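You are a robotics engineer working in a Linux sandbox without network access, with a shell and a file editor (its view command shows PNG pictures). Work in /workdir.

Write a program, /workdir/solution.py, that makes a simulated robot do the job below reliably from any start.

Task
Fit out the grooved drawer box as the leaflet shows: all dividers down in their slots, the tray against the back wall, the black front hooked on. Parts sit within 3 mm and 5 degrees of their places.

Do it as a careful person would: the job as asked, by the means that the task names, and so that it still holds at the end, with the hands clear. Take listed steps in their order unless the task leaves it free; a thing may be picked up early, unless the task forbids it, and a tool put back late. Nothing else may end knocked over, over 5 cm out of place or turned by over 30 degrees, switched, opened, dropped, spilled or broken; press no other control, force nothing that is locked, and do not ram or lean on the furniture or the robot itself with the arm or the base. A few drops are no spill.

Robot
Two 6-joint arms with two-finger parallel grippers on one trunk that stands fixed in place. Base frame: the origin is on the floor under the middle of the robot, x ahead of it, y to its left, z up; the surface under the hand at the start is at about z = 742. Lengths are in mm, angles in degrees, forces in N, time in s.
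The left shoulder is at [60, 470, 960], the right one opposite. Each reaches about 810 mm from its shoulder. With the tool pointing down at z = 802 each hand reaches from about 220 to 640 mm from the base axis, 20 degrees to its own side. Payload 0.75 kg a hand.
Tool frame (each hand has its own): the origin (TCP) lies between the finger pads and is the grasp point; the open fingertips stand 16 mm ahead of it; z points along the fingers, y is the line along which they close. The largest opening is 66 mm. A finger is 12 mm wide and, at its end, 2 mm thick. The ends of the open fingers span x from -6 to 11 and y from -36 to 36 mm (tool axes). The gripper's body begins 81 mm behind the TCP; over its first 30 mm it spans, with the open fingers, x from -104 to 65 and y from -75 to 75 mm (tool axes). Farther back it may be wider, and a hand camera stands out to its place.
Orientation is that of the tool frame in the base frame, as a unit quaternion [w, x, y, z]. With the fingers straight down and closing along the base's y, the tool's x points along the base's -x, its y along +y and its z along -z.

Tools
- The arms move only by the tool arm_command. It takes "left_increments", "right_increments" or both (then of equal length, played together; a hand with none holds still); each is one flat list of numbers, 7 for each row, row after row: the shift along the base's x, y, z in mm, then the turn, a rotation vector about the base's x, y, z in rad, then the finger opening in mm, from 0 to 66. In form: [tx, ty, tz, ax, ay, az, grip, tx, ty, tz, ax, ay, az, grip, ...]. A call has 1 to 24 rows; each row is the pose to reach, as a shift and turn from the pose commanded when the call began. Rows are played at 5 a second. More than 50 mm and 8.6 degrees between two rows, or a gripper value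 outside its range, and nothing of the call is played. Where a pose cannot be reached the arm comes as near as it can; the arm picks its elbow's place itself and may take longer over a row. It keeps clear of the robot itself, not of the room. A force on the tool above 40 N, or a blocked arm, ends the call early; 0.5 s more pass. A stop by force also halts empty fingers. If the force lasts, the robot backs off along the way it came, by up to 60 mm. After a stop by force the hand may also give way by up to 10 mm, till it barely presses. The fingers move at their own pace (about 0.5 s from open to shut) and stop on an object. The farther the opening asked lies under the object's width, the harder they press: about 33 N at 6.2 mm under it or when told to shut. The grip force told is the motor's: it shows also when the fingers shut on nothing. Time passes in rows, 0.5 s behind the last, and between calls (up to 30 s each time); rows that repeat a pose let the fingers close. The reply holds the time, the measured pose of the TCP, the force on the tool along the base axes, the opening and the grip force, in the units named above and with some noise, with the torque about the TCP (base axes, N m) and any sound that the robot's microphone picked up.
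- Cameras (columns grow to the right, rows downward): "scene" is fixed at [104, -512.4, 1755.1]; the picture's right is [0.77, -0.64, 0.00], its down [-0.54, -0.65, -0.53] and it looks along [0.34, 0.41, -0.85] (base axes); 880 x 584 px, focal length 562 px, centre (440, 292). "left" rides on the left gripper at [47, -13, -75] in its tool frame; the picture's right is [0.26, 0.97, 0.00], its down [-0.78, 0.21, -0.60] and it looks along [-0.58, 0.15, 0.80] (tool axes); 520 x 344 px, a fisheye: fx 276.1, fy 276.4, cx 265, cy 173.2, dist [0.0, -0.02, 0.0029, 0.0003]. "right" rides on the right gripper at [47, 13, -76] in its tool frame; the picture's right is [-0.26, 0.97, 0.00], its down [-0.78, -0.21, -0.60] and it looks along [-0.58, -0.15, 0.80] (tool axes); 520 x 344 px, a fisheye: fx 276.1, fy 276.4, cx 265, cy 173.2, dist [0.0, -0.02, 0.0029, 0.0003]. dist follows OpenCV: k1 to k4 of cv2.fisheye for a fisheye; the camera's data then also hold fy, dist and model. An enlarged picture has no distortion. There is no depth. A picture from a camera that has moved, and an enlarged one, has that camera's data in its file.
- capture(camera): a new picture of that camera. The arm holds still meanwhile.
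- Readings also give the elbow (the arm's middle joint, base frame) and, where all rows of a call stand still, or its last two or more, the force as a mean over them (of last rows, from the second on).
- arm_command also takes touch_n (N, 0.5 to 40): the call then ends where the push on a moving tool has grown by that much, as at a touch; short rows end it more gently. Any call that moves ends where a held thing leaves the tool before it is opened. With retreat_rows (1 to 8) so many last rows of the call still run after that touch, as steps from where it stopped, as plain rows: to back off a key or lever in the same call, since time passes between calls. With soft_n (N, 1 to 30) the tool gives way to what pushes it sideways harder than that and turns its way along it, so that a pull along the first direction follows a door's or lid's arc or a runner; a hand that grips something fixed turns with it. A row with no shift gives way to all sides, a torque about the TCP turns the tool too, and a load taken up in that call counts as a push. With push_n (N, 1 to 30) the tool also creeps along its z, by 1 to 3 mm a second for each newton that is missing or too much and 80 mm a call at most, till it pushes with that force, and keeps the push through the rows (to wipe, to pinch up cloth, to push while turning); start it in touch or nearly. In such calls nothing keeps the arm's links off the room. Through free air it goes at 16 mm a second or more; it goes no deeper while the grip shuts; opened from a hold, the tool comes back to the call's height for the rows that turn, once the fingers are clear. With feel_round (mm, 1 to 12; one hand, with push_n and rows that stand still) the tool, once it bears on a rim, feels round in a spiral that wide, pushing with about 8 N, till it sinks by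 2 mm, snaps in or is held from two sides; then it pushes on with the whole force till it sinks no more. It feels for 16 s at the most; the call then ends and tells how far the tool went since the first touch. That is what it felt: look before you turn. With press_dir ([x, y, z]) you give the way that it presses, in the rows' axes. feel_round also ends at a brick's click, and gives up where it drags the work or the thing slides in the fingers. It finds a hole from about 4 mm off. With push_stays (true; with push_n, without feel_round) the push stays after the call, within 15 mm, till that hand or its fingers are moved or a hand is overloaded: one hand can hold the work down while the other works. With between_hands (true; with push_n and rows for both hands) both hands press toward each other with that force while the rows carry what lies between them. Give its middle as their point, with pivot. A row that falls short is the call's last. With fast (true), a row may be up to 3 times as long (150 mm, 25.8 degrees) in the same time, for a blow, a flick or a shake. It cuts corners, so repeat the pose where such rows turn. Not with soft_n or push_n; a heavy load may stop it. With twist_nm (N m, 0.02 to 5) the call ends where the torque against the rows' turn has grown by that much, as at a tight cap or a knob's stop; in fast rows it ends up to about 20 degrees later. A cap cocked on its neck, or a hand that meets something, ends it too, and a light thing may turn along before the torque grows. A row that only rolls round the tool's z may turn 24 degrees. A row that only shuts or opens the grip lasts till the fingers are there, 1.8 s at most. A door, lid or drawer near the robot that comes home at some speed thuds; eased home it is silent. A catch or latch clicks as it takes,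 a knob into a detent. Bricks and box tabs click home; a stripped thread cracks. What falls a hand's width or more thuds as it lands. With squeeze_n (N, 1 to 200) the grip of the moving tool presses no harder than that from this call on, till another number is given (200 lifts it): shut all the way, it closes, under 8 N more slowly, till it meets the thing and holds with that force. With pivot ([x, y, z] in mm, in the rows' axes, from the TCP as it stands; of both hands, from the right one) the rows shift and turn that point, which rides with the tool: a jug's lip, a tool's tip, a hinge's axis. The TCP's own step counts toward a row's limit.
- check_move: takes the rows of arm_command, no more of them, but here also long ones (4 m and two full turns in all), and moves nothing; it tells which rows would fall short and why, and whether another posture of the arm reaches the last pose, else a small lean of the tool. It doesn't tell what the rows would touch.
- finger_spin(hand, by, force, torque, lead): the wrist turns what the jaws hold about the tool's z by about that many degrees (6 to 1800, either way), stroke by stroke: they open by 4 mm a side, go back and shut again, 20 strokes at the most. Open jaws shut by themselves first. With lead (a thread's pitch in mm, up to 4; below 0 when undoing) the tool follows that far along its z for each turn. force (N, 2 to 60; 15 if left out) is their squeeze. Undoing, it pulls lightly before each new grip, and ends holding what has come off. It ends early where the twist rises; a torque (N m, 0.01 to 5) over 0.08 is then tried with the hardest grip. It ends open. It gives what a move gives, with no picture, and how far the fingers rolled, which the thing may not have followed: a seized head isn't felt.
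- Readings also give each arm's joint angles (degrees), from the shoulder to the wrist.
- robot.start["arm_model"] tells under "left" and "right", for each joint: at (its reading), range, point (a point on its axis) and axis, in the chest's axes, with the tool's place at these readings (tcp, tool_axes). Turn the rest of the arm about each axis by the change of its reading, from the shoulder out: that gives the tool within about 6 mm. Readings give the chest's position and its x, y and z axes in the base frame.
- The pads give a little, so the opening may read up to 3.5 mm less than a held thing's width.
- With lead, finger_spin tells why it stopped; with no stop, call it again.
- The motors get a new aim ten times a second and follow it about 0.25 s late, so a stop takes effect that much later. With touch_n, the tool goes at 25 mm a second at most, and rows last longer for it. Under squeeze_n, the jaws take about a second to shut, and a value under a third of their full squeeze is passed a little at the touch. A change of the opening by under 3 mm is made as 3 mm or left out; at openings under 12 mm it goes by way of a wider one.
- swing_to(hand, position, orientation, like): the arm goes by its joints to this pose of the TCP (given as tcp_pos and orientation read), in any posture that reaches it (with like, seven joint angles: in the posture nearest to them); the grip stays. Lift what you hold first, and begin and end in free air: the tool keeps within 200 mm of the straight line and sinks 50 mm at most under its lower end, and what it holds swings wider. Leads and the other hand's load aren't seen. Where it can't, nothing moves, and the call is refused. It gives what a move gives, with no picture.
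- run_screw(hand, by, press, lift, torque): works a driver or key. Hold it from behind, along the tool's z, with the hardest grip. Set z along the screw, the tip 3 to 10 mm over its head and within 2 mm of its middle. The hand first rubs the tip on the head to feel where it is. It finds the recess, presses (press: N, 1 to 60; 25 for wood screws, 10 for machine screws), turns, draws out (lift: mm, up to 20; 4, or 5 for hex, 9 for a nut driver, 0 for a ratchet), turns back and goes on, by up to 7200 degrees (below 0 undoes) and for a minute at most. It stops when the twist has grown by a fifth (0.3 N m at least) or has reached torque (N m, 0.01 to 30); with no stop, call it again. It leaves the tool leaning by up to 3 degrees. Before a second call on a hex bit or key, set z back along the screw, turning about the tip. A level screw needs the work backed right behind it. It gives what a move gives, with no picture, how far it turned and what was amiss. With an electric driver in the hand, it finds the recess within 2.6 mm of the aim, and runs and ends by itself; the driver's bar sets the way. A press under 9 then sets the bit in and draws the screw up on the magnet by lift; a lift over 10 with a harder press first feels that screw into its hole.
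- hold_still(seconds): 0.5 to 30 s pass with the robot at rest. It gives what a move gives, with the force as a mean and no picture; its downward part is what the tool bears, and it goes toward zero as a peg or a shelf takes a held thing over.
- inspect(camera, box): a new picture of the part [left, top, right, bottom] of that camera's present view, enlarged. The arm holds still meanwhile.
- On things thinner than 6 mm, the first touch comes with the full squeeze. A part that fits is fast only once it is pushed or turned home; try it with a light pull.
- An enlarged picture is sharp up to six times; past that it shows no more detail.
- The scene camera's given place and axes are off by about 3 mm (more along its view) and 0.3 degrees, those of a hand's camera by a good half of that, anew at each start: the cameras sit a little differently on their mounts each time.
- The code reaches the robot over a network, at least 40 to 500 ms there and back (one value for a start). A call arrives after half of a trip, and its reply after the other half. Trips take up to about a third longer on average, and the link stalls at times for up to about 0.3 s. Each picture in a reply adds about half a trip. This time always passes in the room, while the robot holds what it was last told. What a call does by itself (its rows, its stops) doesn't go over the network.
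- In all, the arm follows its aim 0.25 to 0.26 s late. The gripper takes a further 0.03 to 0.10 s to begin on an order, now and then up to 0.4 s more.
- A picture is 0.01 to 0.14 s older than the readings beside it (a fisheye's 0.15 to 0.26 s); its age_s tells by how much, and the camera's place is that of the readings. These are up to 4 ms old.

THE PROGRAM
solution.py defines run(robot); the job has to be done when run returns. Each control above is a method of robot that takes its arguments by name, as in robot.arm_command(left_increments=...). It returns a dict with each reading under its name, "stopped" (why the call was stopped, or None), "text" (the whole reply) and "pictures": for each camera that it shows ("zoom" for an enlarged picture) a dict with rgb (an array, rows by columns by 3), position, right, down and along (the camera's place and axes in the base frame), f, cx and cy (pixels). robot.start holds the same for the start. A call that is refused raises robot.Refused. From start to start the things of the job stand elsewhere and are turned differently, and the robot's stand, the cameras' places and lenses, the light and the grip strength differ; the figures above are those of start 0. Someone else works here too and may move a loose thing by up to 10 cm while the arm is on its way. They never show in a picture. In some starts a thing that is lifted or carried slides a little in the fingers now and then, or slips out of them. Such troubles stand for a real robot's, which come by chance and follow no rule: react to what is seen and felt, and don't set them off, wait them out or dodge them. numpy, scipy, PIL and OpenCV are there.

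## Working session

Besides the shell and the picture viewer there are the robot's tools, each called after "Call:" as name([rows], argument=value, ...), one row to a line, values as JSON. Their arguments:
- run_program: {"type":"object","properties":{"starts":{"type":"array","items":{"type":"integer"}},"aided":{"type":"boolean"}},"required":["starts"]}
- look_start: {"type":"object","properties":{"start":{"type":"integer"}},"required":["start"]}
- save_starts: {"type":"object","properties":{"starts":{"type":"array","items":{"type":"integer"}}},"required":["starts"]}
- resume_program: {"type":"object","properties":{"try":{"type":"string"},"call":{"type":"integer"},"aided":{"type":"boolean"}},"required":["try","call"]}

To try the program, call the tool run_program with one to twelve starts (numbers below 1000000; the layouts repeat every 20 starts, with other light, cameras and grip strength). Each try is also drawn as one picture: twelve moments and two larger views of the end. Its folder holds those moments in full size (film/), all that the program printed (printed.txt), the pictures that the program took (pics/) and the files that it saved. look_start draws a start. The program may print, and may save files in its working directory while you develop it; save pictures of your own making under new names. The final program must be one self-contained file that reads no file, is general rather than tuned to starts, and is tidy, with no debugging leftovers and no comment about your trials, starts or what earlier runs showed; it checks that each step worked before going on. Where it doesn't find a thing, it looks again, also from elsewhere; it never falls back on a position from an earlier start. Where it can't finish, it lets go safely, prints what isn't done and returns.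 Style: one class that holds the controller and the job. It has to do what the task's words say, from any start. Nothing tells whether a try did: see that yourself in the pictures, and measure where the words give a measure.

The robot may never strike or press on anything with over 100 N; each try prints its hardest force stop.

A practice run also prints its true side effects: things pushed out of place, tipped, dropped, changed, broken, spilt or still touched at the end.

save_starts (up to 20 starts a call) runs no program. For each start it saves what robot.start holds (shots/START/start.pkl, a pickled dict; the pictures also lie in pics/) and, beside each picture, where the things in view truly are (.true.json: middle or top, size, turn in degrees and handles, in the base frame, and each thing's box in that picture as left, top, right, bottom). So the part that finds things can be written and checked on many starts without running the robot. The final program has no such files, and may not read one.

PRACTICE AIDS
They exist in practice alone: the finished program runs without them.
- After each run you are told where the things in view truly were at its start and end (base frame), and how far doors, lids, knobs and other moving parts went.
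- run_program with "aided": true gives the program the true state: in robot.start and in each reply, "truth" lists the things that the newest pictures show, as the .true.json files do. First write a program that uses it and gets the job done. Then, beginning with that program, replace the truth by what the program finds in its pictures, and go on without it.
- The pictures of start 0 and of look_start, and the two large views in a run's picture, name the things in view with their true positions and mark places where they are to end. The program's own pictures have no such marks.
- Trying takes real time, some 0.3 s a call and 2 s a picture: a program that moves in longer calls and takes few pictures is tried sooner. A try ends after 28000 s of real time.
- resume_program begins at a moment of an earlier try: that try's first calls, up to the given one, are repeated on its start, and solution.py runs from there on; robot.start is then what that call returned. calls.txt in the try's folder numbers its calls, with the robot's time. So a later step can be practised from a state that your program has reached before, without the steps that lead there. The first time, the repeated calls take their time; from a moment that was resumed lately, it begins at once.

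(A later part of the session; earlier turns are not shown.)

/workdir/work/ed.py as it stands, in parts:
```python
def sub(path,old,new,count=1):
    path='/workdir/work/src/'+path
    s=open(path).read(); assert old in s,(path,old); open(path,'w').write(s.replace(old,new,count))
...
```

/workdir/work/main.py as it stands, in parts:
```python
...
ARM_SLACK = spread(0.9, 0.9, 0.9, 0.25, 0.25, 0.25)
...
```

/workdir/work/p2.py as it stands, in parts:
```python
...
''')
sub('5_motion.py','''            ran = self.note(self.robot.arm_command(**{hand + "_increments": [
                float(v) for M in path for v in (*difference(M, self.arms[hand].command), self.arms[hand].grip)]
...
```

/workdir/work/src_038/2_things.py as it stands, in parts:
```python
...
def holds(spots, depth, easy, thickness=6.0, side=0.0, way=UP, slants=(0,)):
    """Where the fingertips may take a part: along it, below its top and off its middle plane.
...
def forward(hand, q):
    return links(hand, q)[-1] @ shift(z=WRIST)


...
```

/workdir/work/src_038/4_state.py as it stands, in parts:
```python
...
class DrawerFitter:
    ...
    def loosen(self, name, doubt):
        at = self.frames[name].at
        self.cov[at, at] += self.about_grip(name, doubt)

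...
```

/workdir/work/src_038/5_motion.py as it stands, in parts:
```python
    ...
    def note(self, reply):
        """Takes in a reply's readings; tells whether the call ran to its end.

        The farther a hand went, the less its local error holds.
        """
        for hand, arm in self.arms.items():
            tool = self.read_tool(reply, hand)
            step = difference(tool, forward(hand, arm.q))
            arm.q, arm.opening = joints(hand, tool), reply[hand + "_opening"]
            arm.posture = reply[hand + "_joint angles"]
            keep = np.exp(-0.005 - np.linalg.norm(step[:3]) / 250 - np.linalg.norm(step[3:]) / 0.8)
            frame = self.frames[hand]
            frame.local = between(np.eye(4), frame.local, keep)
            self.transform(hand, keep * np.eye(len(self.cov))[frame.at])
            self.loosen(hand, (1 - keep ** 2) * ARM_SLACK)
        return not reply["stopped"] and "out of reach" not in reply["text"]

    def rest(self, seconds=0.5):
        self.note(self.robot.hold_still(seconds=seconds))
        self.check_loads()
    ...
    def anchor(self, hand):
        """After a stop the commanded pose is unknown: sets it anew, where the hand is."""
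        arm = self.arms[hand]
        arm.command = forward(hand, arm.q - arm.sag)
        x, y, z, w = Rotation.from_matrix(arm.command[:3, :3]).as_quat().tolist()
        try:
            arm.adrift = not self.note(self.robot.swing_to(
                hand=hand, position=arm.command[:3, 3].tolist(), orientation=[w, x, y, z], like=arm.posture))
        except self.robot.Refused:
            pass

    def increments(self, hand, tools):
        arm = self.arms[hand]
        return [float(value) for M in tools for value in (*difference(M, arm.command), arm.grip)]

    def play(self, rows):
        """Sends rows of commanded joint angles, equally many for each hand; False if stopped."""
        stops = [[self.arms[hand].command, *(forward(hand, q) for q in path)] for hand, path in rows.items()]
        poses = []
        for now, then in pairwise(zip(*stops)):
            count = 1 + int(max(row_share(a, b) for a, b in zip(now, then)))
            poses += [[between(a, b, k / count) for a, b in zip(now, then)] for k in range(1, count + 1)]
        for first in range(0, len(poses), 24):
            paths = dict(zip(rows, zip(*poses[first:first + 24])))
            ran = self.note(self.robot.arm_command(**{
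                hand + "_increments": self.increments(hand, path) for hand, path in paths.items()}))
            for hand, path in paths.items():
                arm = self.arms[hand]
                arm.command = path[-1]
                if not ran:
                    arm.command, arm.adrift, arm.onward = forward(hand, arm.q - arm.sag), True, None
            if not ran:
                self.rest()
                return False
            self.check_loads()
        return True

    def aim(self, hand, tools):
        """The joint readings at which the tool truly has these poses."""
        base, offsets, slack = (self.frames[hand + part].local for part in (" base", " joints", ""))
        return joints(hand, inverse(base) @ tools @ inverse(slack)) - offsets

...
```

```bash
cd /workdir/work; cat > k2.py <<'E'
from ed import *
sub('5_motion.py','''        The farther a hand went, the less its local error holds.
        """
''','''        The farther a hand went, the less its local error holds. A stop may reset either hand's aim.
        """
        ran = not reply["stopped"] and "out of reach" not in reply["text"]
''')
sub('5_motion.py','''            self.loosen(hand, (1 - keep ** 2) * ARM_SLACK)
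        return not reply["stopped"] and "out of reach" not in reply["text"]
''','''            self.loosen(hand, (1 - keep ** 2) * ARM_SLACK)
            if not ran:
                arm.command, arm.adrift, arm.onward = forward(hand, arm.q - arm.sag), True, None
        return ran
''')
sub('5_motion.py','''            ran = self.note(self.robot.arm_command(**{
                hand + "_increments": self.increments(hand, path) for hand, path in paths.items()}))
            for hand, path in paths.items():
                arm = self.arms[hand]
                arm.command = path[-1]
                if not ran:
                    arm.command, arm.adrift, arm.onward = forward(hand, arm.q - arm.sag), True, None
            if not ran:
''','''            reply = self.robot.arm_command(**{
                hand + "_increments": self.increments(hand, path) for hand, path in paths.items()})
            for hand, path in paths.items():
                self.arms[hand].command = path[-1]
            if not self.note(reply):
''')
sub('5_motion.py','''        try:
            arm.adrift = not self.note(self.robot.swing_to(
                hand=hand, position=arm.command[:3, 3].tolist(), orientation=[w, x, y, z], like=arm.posture))
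        except self.robot.Refused:
            pass
''','''        with suppress(self.robot.Refused):
            arm.adrift = not self.note(self.robot.swing_to(
                hand=hand, position=arm.command[:3, 3].tolist(), orientation=[w, x, y, z], like=arm.posture))
''')
E
python3 k2.py; python3 dev.py; python3 unused.py; awk 'length>110' src/*; sed -n 1,75p src/5_motion.py; cp sol_dev.py ../solution.py
```

```text
unused ['__init__', 'run']
    # ------------------------------------------------------------ moving

    @staticmethod
    def read_tool(reply, hand):
        w, x, y, z = reply[hand + "_orientation"]
        return pose(Rotation.from_quat([x, y, z, w]).as_matrix(), reply[hand + "_tcp_pos"])

    def note(self, reply):
        """Takes in a reply's readings; tells whether the call ran to its end.

        The farther a hand went, the less its local error holds. A stop may reset either hand's aim.
        """
        ran = not reply["stopped"] and "out of reach" not in reply["text"]
        for hand, arm in self.arms.items():
            tool = self.read_tool(reply, hand)
            step = difference(tool, forward(hand, arm.q))
            arm.q, arm.opening = joints(hand, tool), reply[hand + "_opening"]
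            arm.posture = reply[hand + "_joint angles"]
            keep = np.exp(-0.005 - np.linalg.norm(step[:3]) / 250 - np.linalg.norm(step[3:]) / 0.8)
            frame = self.frames[hand]
            frame.local = between(np.eye(4), frame.local, keep)
            self.transform(hand, keep * np.eye(len(self.cov))[frame.at])
            self.loosen(hand, (1 - keep ** 2) * ARM_SLACK)
            if not ran:
                arm.command, arm.adrift, arm.onward = forward(hand, arm.q - arm.sag), True, None
        return ran

    def rest(self, seconds=0.5):
        self.note(self.robot.hold_still(seconds=seconds))
        self.check_loads()

    def check_loads(self):
        """Fingers that have shut on a part have lost it: that interrupts the step at hand."""
        for hand, arm in self.arms.items():
            name = self.held(hand)
            if name and arm.opening < 2:
                self.attach(name, None)
                raise InterruptedError(hand)

    def anchor(self, hand):
        """After a stop the commanded pose is unknown: sets it anew, where the hand is."""
        arm = self.arms[hand]
        arm.command = forward(hand, arm.q - arm.sag)
        x, y, z, w = Rotation.from_matrix(arm.command[:3, :3]).as_quat().tolist()
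        with suppress(self.robot.Refused):
            arm.adrift = not self.note(self.robot.swing_to(
                hand=hand, position=arm.command[:3, 3].tolist(), orientation=[w, x, y, z], like=arm.posture))

    def increments(self, hand, tools):
        arm = self.arms[hand]
        return [float(value) for M in tools for value in (*difference(M, arm.command), arm.grip)]

    def play(self, rows):
        """Sends rows of commanded joint angles, equally many for each hand; False if stopped."""
        stops = [[self.arms[hand].command, *(forward(hand, q) for q in path)] for hand, path in rows.items()]
        poses = []
        for now, then in pairwise(zip(*stops)):
            count = 1 + int(max(row_share(a, b) for a, b in zip(now, then)))
            poses += [[between(a, b, k / count) for a, b in zip(now, then)] for k in range(1, count + 1)]
        for first in range(0, len(poses), 24):
            paths = dict(zip(rows, zip(*poses[first:first + 24])))
            reply = self.robot.arm_command(**{
                hand + "_increments": self.increments(hand, path) for hand, path in paths.items()})
            for hand, path in paths.items():
                self.arms[hand].command = path[-1]
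            if not self.note(reply):
                self.rest()
                return False
            self.check_loads()
        return True

    def aim(self, hand, tools):
        """The joint readings at which the tool truly has these poses."""
        base, offsets, slack = (self.frames[hand + part].local for part in (" base", " joints", ""))
        return joints(hand, inverse(base) @ tools @ inverse(slack)) - offsets
```

```bash
cd /workdir/work; cat src/6_look.py
```

```text
    # ------------------------------------------------------------ looking

    def photograph(self, camera, points):
        """An enlarged view of these points, or None where the camera does not face them."""
        lens = self.lenses[camera]
        M, J = self.locate(camera)
        size = np.array(lens["rgb"].shape[1::-1])
        u = lens_pixels(lens, carry(inverse(M), points))
        margin = 5 + 2 * lens["f"] * np.sqrt(np.trace(J[3:] @ self.cov @ J[3:].T) / 3)
        middle, half = (u.max(0) + u.min(0)) / 2, np.maximum(np.ptp(u, axis=0) / 2 + margin, size / 12)
        low, high = np.clip(middle - half, 0, size), np.clip(middle + half, 0, size)
        if (high - low).min() < 25:
            return None
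        hand = camera.split()[0]
        picture = self.robot.inspect(camera=hand, box=[int(v) for v in (*low, *high)])["pictures"]["zoom"]
        return make_view(camera, picture, M)

    def screens(self, camera, without=()):
        """The blocks that may hide something from a camera."""
        return np.concatenate([self.solids(self.things(without), 0.3)] + [
            self.arm_solids(hand, grow=4, lens=not camera.startswith(hand)) for hand in HANDS])

    def sees(self, camera, eye, points, screens):
        """Which points a camera at this pose has in its frame and not behind these blocks."""
        free = in_frame(self.lenses[camera], carry(inverse(eye), points))
        for some in np.array_split(np.nonzero(free)[0], 1 + free.sum() // 1000):
            free[some] = ~hidden(eye[:3, 3], points[some], screens)
        return free

    def shown(self, view, points, sought=()):
        """Which of a fine grid of points the view shows, free of the arms and of known things."""
        coarse = points[::3, ::3]
        screens = self.screens(view.camera, sought)
        screens[:, :, 4] += 4
        free = (self.sees(view.camera, view.pose, coarse.reshape(-1, 3), screens).reshape(coarse.shape[:2])
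                & in_picture(view, pixels(view, coarse), 2))
        return free.repeat(3, 0).repeat(3, 1)[:points.shape[0], :points.shape[1]]

    def visible(self, camera, eye, name, moved=np.eye(4), screens=None):
        """The edge samples of a thing that a camera at this pose would see, were it so moved."""
        members = self.members(name)
        edges = np.concatenate([carry_edges(self.where(part), self.frames[part].shape.edges)
                                for part in members])
        edges = edges[in_frame(self.lenses[camera], carry(inverse(eye) @ moved, edges[:, :3]))]
        unmoved = carry(inverse(moved), eye[None, :3, 3])[0]
        edges = edges[~hidden(unmoved, edges[:, :3], self.solids(members, -0.15))]
        screens = self.screens(camera, members) if screens is None else screens
        edges = edges[~hidden(eye[:3, 3], carry(moved, edges[:, :3]), screens)]
        across = 0.4 * edge_slopes(unmoved, edges, 0)[:, :3]
        behind = edges[:, :3] + 9 * unit(edges[:, :3] - unmoved)
        crease = np.logical_and(*(hidden(unmoved, behind + side * across, self.solids(members))
                                  for side in (1, -1)))
        edges[crease, 6] *= 0.4
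        return edges

    def relation(self, view, name):
        """A thing's pose, and the twist about it that each unknown gives it against the camera."""
        (view.pose, K), (M, J) = self.locate(view.camera), self.locate(name)
        return M, adjoint(shift(*-M[:3, 3])) @ (J - K)

    def sights(self, views, name, moved=np.eye(4)):
        """The views that would show enough of a thing so moved, each with the edges that it shows."""
        found = []
        for view in views:
            view.pose = self.where(view.camera)
            edges = self.visible(view.camera, view.pose, name, moved)
            edges = edges[in_picture(view, pixels(view, carry(moved, edges[:, :3])), 3)]
            if len(edges) >= 4:
                found.append((view, edges))
        return found if sum(len(edges) for _, edges in found) >= 10 else []

    def match(self, views, name, suspect=None, doubt=None):
        """Where these views show a thing, with some more doubt on a frame; None if too little shows."""
        sights = self.sights(views, name)
        if not sights:
            return None
        M, G = self.relation(sights[0][0], name)
        prior = G @ self.cov @ G.T
        if suspect:
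            H = G[:, self.frames[suspect].at]
            prior += H @ self.about_grip(suspect, doubt) @ H.T
        twist = rough_fit(sights, M[:3, 3], prior, self.rng)
        sights = self.sights(views, name, motion(twist, M[:3, 3]))
        return fine_fit(sights, M[:3, 3], prior, twist) if sights else None

    def accept(self, name, found):
        view = found.views[0]
        M, G = self.relation(view, name)
        seen = inverse(view.pose) @ motion(found.twist, M[:3, 3]) @ M
        for _ in range(3):
            link = self.cov @ G.T
            self.correct(link @ np.linalg.solve(G @ link, difference(view.pose @ seen, M)))
            M, G = self.relation(view, name)
        trust = np.clip((found.score - POOR_FIT) / (SURE_FIT - POOR_FIT), 0.1, 1) ** 3
        for view, information in zip(found.views, trust * np.array(found.information)):
            G = self.relation(view, name)[1]
            link = self.cov @ G.T
            self.cov -= link @ np.linalg.solve(np.eye(6) + information @ G @ link, information) @ link.T
        self.cov = (self.cov + self.cov.T) / 2
        if name in PARTS:
            self.confine(name)
        self.weigh_flips(found.views, name)

    def weigh_flips(self, views, name):
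        """Gathers votes on which way round a nearly symmetric thing stands, till they are clear."""
        M, frame = self.where(name), self.frames[name]

        def backing(way):
            moved = M @ flips(frame.shape)[way] @ inverse(M)
            return sum((edge_offsets(view, carry_edges(moved, edges), 1.2)[1] - 0.4).sum()
                       for view, edges in self.sights(views, name, moved))

        for way in self.rivals(name):
            if frame.votes[way] > -25:
                frame.votes[way] += backing(way) - backing(0)
        if frame.parent not in HANDS:
            self.reconsider(name)

    def fit(self, views, name, in_place=False):
        """Takes in what views show of a thing; gives the fit's score, or 0 if it is hidden.

        A poor fit is tried again, on the thought that the thing has moved or that the arm is misread.
        A thing that has strayed far is to be searched anew before it is taken: its walls look alike.
        """
        found = self.match(views, name)
        if found is None:
            return 0
        parent, camera, suspects = self.frames[name].parent, views[0].camera, []
        if parent in HANDS or found.score < SURE_FIT and not in_place:
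            suspects.append((name, ALONG if parent in HOLDERS else SLID if parent else MOVED, 0.06))
        if parent is None and found.score < SURE_FIT and camera != "scene":
            suspects.append((camera.split()[0] + " joints", JOINT_ERRORS / 2, 0.12))
        best, blame = found.score, None
        for suspect, doubt, margin in suspects:
            other = self.match(views, name, suspect, doubt)
            if other and other.count > 0.7 * found.count:
                worth = other.score - 0.01 * other.surprise - margin
                if worth > max(best, POOR_FIT):
                    best, blame = worth, (other, suspect, doubt)
        if blame:
            found = blame[0]
            self.loosen(*blame[1:])
            if parent is None and name not in HOLDERS and not in_place and np.abs(found.twist).max() > 5:
                self.frames[name].strayed = True
        if found.score > POOR_FIT:
            self.accept(name, found)
        return found.score

    def look(self, cameras, names):
        """Looks at things with these cameras; gives each thing's best score."""
        return self.study([self.photograph(camera, self.outline(names)) for camera in cameras], names)

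    def look_closely(self, cameras, names):
        """The same, with pictures of just the ends of the last thing, where they show."""
        M, views = self.where(names[-1]), []
        for camera in cameras:
            seen = carry(inverse(M), self.visible(camera, self.where(camera), names[-1])[:, :3])
            regions = [region for region in end_regions(self.frames[names[-1]].shape)
                       if ((seen[:, 0] > region[0, 0]) & (seen[:, 0] < region[-1, 0])).sum() >= 5]
            if regions and camera == "scene":
                regions = [np.concatenate(regions)]
            views += [self.photograph(camera, carry(M, region)) for region in regions]
        return self.study(views, names)

    def study(self, views, names):
        """Fits the first thing camera by camera, which places them, and the others in all views at once."""
        self.rest()
        views, best = list(filter(None, views)), 0
        for camera in "scene", "left camera", "right camera":
            some = [view for view in views if view.camera == camera]
            best = max(best, self.fit(some, names[0], in_place=best > SURE_FIT + 0.1))
        return {names[0]: best, **{name: self.fit(views, name) for name in names[1:]}}

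    def holds_parts(self, name):
        return any(frame.parent == name for frame in self.frames.values())

    def outlooks(self, hand, target, distances=(330, 420)):
        """Tool poses, within reach and clear of everything, from which the camera faces a point."""
        mount = inverse(self.frames[hand + " camera"].local)
        tools = np.array([
            shift(*target) @ turn(2, around * DEG) @ turn(1, (180 - lean) * DEG) @ shift(z=-distance)
            @ turn(2, roll * DEG) @ turn(0, -14 * DEG) @ mount
            for around, lean, distance, roll in product(
                range(0, 360, 30), (12, 26, 38, 50), distances, range(0, 360, 60))])
        q = joints(hand, tools)
        near = np.linalg.norm(wrist_of(tools) - SHOULDER[hand], axis=1) < 585
        tools = tools[near & (q > LOWEST + 0.1).all(1) & (q < HIGHEST - 0.1).all(1)]
        tools = tools[self.rng.permutation(len(tools))[:150]]
        return tools[self.clearance(hand, tools, self.obstacles(hand), 66) > 50] if len(tools) else tools

    def watch(self, hand, name, elsewhere=False):
        """Moves an empty hand to where its camera, with the scene's, tells best how a part sits.

        A held part is to be seen both where it is and down in its seat.
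        """
        self.jaws(hand, 66)
        camera, M, host = hand + " camera", self.where(name), PARTS[name].host
        ends = carry(M, PARTS[name].shape.tips) - M[:3, 3]
        lever = np.concatenate([adjoint(shift(*-end))[:3] for end in ends])
        loose = np.linalg.inv(spread(3, 3, 3, 2, 2, 2))
        mount, scene, other = self.frames[camera].local, self.where("scene"), other_hand(hand)
        moves = [(1.0, np.eye(4))]
        if self.held(other) == name:
            moves.append((0.5, self.where(host) @ PARTS[name].seat @ inverse(M)))
        stages = [(weight, [(thing, moved if thing == name else np.eye(4), np.concatenate([
            self.solids(self.things([thing, name]), 0.3),
            self.arm_solids(other, moved @ self.where(other), 6)])) for thing in (name, host)])
            for weight, moved in moves]

        def information(source, eye, tool, things):
            own = self.arm_solids(hand, tool, 8, lens=source == "scene")
            total = np.zeros((6, 6))
            for thing, moved, screens in things:
                edges = self.visible(source, eye, thing, moved, np.concatenate([screens, own]))
                slopes = edge_slopes(carry(inverse(moved), eye[None, :3, 3])[0], edges, M[:3, 3])
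                total += np.linalg.inv((slopes.T * edges[:, 6] * 4) @ slopes + 0.1 * loose)
            return np.linalg.inv(total)

        here, ranked = self.where(hand), []
        earlier = information(camera, here @ mount, here, stages[0][1]) if elsewhere else 0
        tools = list(self.outlooks(hand, M[:3, 3])[:50])
        if not elsewhere and self.clearance(hand, here[None], self.obstacles(hand))[0] > 35:
            tools.append(here)
        for tool in tools:
            away = np.abs(joints(hand, tool) - joints(hand, here)).max()
            facing = abs(unit((tool @ mount - M)[:3, 3]) @ M[:3, 1])
            cost = 0.1 * away + 0.2 * (away > 0) + 3 * max(0, 1 - facing / 0.35)
            for weight, things in stages:
                known = (loose + information(camera, tool @ mount, tool, things)
                         + 0.6 * information("scene", scene, tool, things) + (weight == 1) * earlier)
                cost += weight * np.log(np.trace(lever @ np.linalg.solve(known, lever.T)))
            if not elsewhere or away > 0.3:
                ranked.append((cost, tool))
        for _, tool in sorted(ranked, key=lambda option: option[0])[:8]:
            if tool is here or self.route(hand, tool)[0] < 10 and self.travel(hand, tool, make_way=False):
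                return

    def spot(self, view, name, area, least):
        """Searches what a view shows of some points on the table for a standing thing."""
        low, high = area[:, :2].min(0) - 10, area[:, :2].max(0) + 10
        before = self.where(name)
        sought = self.assembly(name)
        view.pose = self.where(view.camera)
        points, rgb = plan_view(view, TABLE, low - 100, high + 100, 6.0)
        free = self.shown(view, points, sought)
        if free.sum() < 300:
            return False
        view.table = np.median(tones(rgb)[free], 0)
        pieces = [(self.frames[part].shape, inverse(before) @ self.where(part))
                  for part in self.members(name)]
        others = self.solids(self.things(sought))
        for score, M in sightings(view, pieces, MAT if name == "box" else TABLE, low, high,
                                  lambda points: self.shown(view, points, sought)):
            if M[:2, 0] @ before[:2, 0] < 0:
                M = M @ HALF_TURN
            if (score > 0.8 and gap(M[:3, 3] + [[0, 0, 15]], others)[0] > 22
                    and self.confirm(view.camera, name, M, before[2, 3] < 0, least)):
                return True
        self.add(name, None, before, STANDING)
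        return False

    def confirm(self, camera, name, M, either_way, least):
        """Takes a close look at a sighting and keeps it if its score is at least so high."""
        self.add(name, None, M, STANDING)
        view = self.photograph(camera, self.outline([name]))
        fits = []
        for place in (M, M @ HALF_TURN)[:1 + (either_way and name in HOLDERS)] if view else ():
            self.add(name, None, place, STANDING)
            found = self.match([view], name)
            if found and found.score > least and found.count >= 25:
                fits.append((found, place))
        if fits:
            found, place = max(fits, key=lambda fit: fit[0].score)
            self.add(name, None, place, STANDING)
            self.accept(name, found)
            self.frames[name].strayed = False
        return bool(fits)

    def scout(self, hands, points, need):
        """Takes an empty hand to where its camera shows most of what is needed; gives that camera."""
        options = []
        for hand in (hand for hand in hands if not self.held(hand)):
            self.jaws(hand, 66)
            camera, things = hand + " camera", self.solids(self.things(), 10)
            for target in points[self.rng.choice(len(points), 3, p=need / need.sum())]:
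                tools = self.outlooks(hand, target, (430, 520))
                for tool in tools[tools[:, 2, 3] > 1040][:20]:
                    eye = tool @ self.frames[camera].local
                    free = self.sees(camera, eye, points, np.concatenate(
                        [things, self.arm_solids(hand, tool, 12, lens=False)]))
                    way = unit(eye[:3, 3] - points)
                    options.append((free * need @ (way[:, 2] * (way @ eye[:3, 2])) ** 2, hand, tool))
        for _, hand, tool in sorted(options, key=lambda option: -option[0])[:8]:
            if self.route(hand, tool)[0] < 10 and self.travel(hand, tool):
                return hand + " camera"
        return "scene"

    def calibrate(self, hand):
        """Learns how far an arm's readings are off, by looking at the box from two places."""
        points, good = self.outline(["box"]), 0
        for _ in range(6):
            view = self.photograph(self.scout([hand], points, np.ones(len(points))), points)
            self.rest()
            if view and self.fit([view], "box", in_place=True) > SURE_FIT:
                good += 1
            else:
                self.look(["scene"], ["box"])
            if good == 2:
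                return

    def find(self, *names):
        """Searches for standing things with the scene camera, then with the hands' cameras
        wherever few pictures have reached; first of all near the place where one stood."""
        missing, seen = list(names), np.zeros(len(SEARCH_GRID))
        last = self.where(names[0])[:3, 3]
        for attempt in range(14):
            near = (np.abs(SEARCH_GRID - last).max(1) < 130) | (last[2] < 0) | (attempt > 4)
            points = SEARCH_GRID[near]
            camera = self.scout(HANDS, points, 0.3 ** seen[near]) if attempt % 5 else "scene"
            sought = [part for name in missing for part in self.assembly(name)]
            screens = self.screens(camera, sought)
            screens[:, :, 4] += 12
            free = self.sees(camera, self.where(camera), points, screens)
            seen[near] += free
            view = self.photograph(camera, points[free]) if free.sum() > 10 else None
            missing = [name for name in missing
                       if not (view and self.spot(view, name, points[free], 0.66 - 0.013 * attempt))]
            if not missing:
                return
        raise RuntimeError(f"the {missing[0]} was not found")

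    def resting_poses(self, name, last, scatter, count=6000):
        """Random poses in which a part that fell from a pose could have come to rest."""
        form, rng, solid = PARTS[name].shape, self.rng, self.solids(self.things([name]))
        floor = cv2.dilate(relief(solid[solid[:, :, 4].max(1) > 20]), np.ones((3, 3)))
        middle = shift(z=form.height / 2)
        points = np.float32(carry(inverse(middle), skin(form.solids, 14)))
        swerve = rng.normal(0, 1.5 * scatter / form.solids[:, 0].max(), count) * rng.random(count) ** 2
        poses = turn(2, np.arctan2(last[1, 0], last[0, 0]) + swerve)
        poses[:, :2, 3] = ((last @ middle)[:2, 3]
                           + rng.normal(0, scatter, (count, 2)) * rng.uniform(0.2, 1.2, (count, 1)))
        angles = np.c_[np.zeros(count), rng.integers(-2, 2, count) * np.pi / 2]
        free, height = np.c_[np.ones(count), 2 * (rng.random(count) < 0.7)], np.full(count, np.inf)
        for step in 0, 20, 15, 15, 10, 7, 5, 3, 2, 1:
            trial = angles + rng.normal(0, step * DEG, (count, 2)) * free * (rng.random((count, 2)) < 0.7)
            at = carry(np.float32(poses @ turn(1, trial[:, 0]) @ turn(0, trial[:, 1])), points)
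            z = (floor[cells_of(at)] - at[..., 2]).max(1)
            angles, height = np.where((z < height)[:, None], trial, angles), np.minimum(z, height)
        poses[:, 2, 3] = height
        return poses @ turn(1, angles[:, 0]) @ turn(0, angles[:, 1]) @ inverse(middle)

    def sift(self, view, name, near):
        """Adds to a view the edges that no known thing explains, and where it has a lost part's colour."""
        view.pose, known = self.where(view.camera), self.things([name])
        view.scale = view.f / np.linalg.norm(near - view.pose[:3, 3])
        view.depth = depths(view, self.screens(view.camera, [name]))
        edges = np.concatenate([carry_edges(self.where(thing), self.frames[thing].shape.edges)
                                for thing in known])
        edges = edges[in_picture(view, pixels(view, edges[:, :3]), -20)]
        edges = edges[~hidden(view.pose[:3, 3], edges[:, :3], self.solids(known, -0.3))]
        lines = np.int32(np.rint(pixels(view, edges[:, None, :3] + edges[:, None, 3:6] * [[-1.3], [1.3]])))
        ridge = cv2.polylines(np.uint8(view.ridge), list(lines), False, 0, int(2.5 * view.scale) + 2)
        view.fresh = ridge_distances(ridge > 0, view.angle)
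        points, rgb = plan_view(view, TABLE, SEARCH_GRID[0], SEARCH_GRID[-1], 6.0)
        table = tones(rgb)[self.shown(view, points, [name])]
        tone = tones(cv2.resize(np.float32(view.rgb), view.depth.shape[::-1], interpolation=cv2.INTER_AREA))
        tone -= np.median(table if len(table) else tone.reshape(-1, 3), 0)
        colour = PARTS[name].shape.colour
        like = likeness(tone, COLOURS[colour][0], np.multiply(COLOURS[colour][1], (2.3, 1.2, 1.2)))
        tint = 0.7 * like / (like + likeness(tone, 0, (0.4, 0.04, 0.05)) + 0.05) + 0.3 * like ** 0.4 - 0.35
        alike = self.solids([thing for thing in known if self.frames[thing].shape.colour == colour], 2)
        view.tint = tint * np.isinf(depths(view, alike))

    def guesses(self, views, name, last, scatter):
        """Poses in which the views may show a part that fell, each either way up and round."""
        form, solid = PARTS[name].shape, self.surroundings([name])
        for view in views:
            self.sift(view, name, last[:3, 3])
        found = [likeliest(views, form, self.resting_poses(name, last, scatter), solid, self.rng)
                 for _ in range(5)]
        return [last] + [M @ flip for M in np.concatenate(found) for flip in flips(form)[::2 - form.sided]]

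    def seek(self, name):
        """Finds a part that may have fallen: where it was taken from, in its seat, or lying about."""
        plan, frame, last = PARTS[name], self.frames[name], self.where(name)
        for attempt in range(4):
            self.add(name, None, NOT_FOUND, STANDING)
            scatter = 45 + 20 * attempt
            area = carry(self.resting_poses(name, last, 0.6 * scatter, 60), corners(plan.shape.solids[:1]))
            area = area.reshape(-1, 3)
            cameras = {"scene", *(self.scout([hand], area, np.ones(len(area))) for hand in HANDS)}
            views = list(filter(None, [self.photograph(camera, area) for camera in sorted(cameras)]))
            for thing in "box", *(holder for holder in HOLDERS if self.members(holder)):
                self.study(views, [thing])
            places = [(*frame.origin, ALONG if frame.origin[0] else STANDING, 0.05),
                      (plan.host, plan.seat, TOUCHED + PLAY, 0.05)]
            places += [("box", inverse(self.where("box")) @ M, FALLEN, 0)
                       for M in self.guesses(views, name, last, scatter)]
            solid, fits = self.surroundings([name]), []
            for parent, local, doubt, bonus in places:
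                self.add(name, parent, local, doubt)
                found, M = self.match(views, name), self.where(name)
                if found and found.score + bonus > SURE_FIT - 0.03 * attempt:
                    room = gap(carry(motion(found.twist, M[:3, 3]) @ M, plan.shape.edges[:, :3]), solid)
                    if bonus or room.min() > -6 and np.mean(room < 1) < 0.6:
                        fits.append(((found.score + bonus - POOR_FIT) * found.count ** 0.3,
                                     found, parent, local, doubt, bonus))
            if fits:
                _, found, parent, local, doubt, bonus = max(fits, key=lambda fit: fit[0])
                self.add(name, parent, local, doubt)
                frame.votes, frame.fallen = np.zeros(4), not bonus
                self.accept(name, found)
                return
        raise RuntimeError(f"the {name} fell and was not found again")

    def find_leaflet(self):
        """Finds the foot of the standing leaflet and counts it among the fixtures."""
        x, y = self.where("box")[:2, 3]
        low, high = (220, y - 450), (900, y + 450)
        view = self.photograph("scene", np.array(list(product(*zip(low, high), [TABLE]))))
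        points, rgb = plan_view(view, TABLE, low, high, 4.0)
        free, tone = self.shown(view, points), tones(rgb)
        light, red, yellow = np.moveaxis(tone - np.median(tone[free & (points[..., 0] < 650)], 0), -1, 0)
        paper = points[largest(free & (light > 0.15) & (red < -0.08) & (yellow < -0.11)
                               & (points[..., 0] > x + 100))]
        foot = shift(self.outline(["box"])[:, 0].max() + 30, y, TABLE)
        width = -300, 300
        if len(paper) > 300:
            lines = []
            for yaw in np.arange(-20, 21) * DEG:
                local = carry(turn(2, -yaw), paper)
                first = np.percentile(local[:, 0], 0.3)
                lines.append((local[local[:, 0] < first + 10, 1], turn(2, yaw) @ shift(first - 3, 0, TABLE)))
            along, foot = max(lines, key=lambda line: len(line[0]))
            width = min(along.min(), along.max() - 430), max(along.max(), along.min() + 430)
        self.fixtures = np.concatenate([self.fixtures, blocks(
            cuboids([[0, 200, *width, 0, 130], [45, 200, *width, 130, 270]]), foot)])
```

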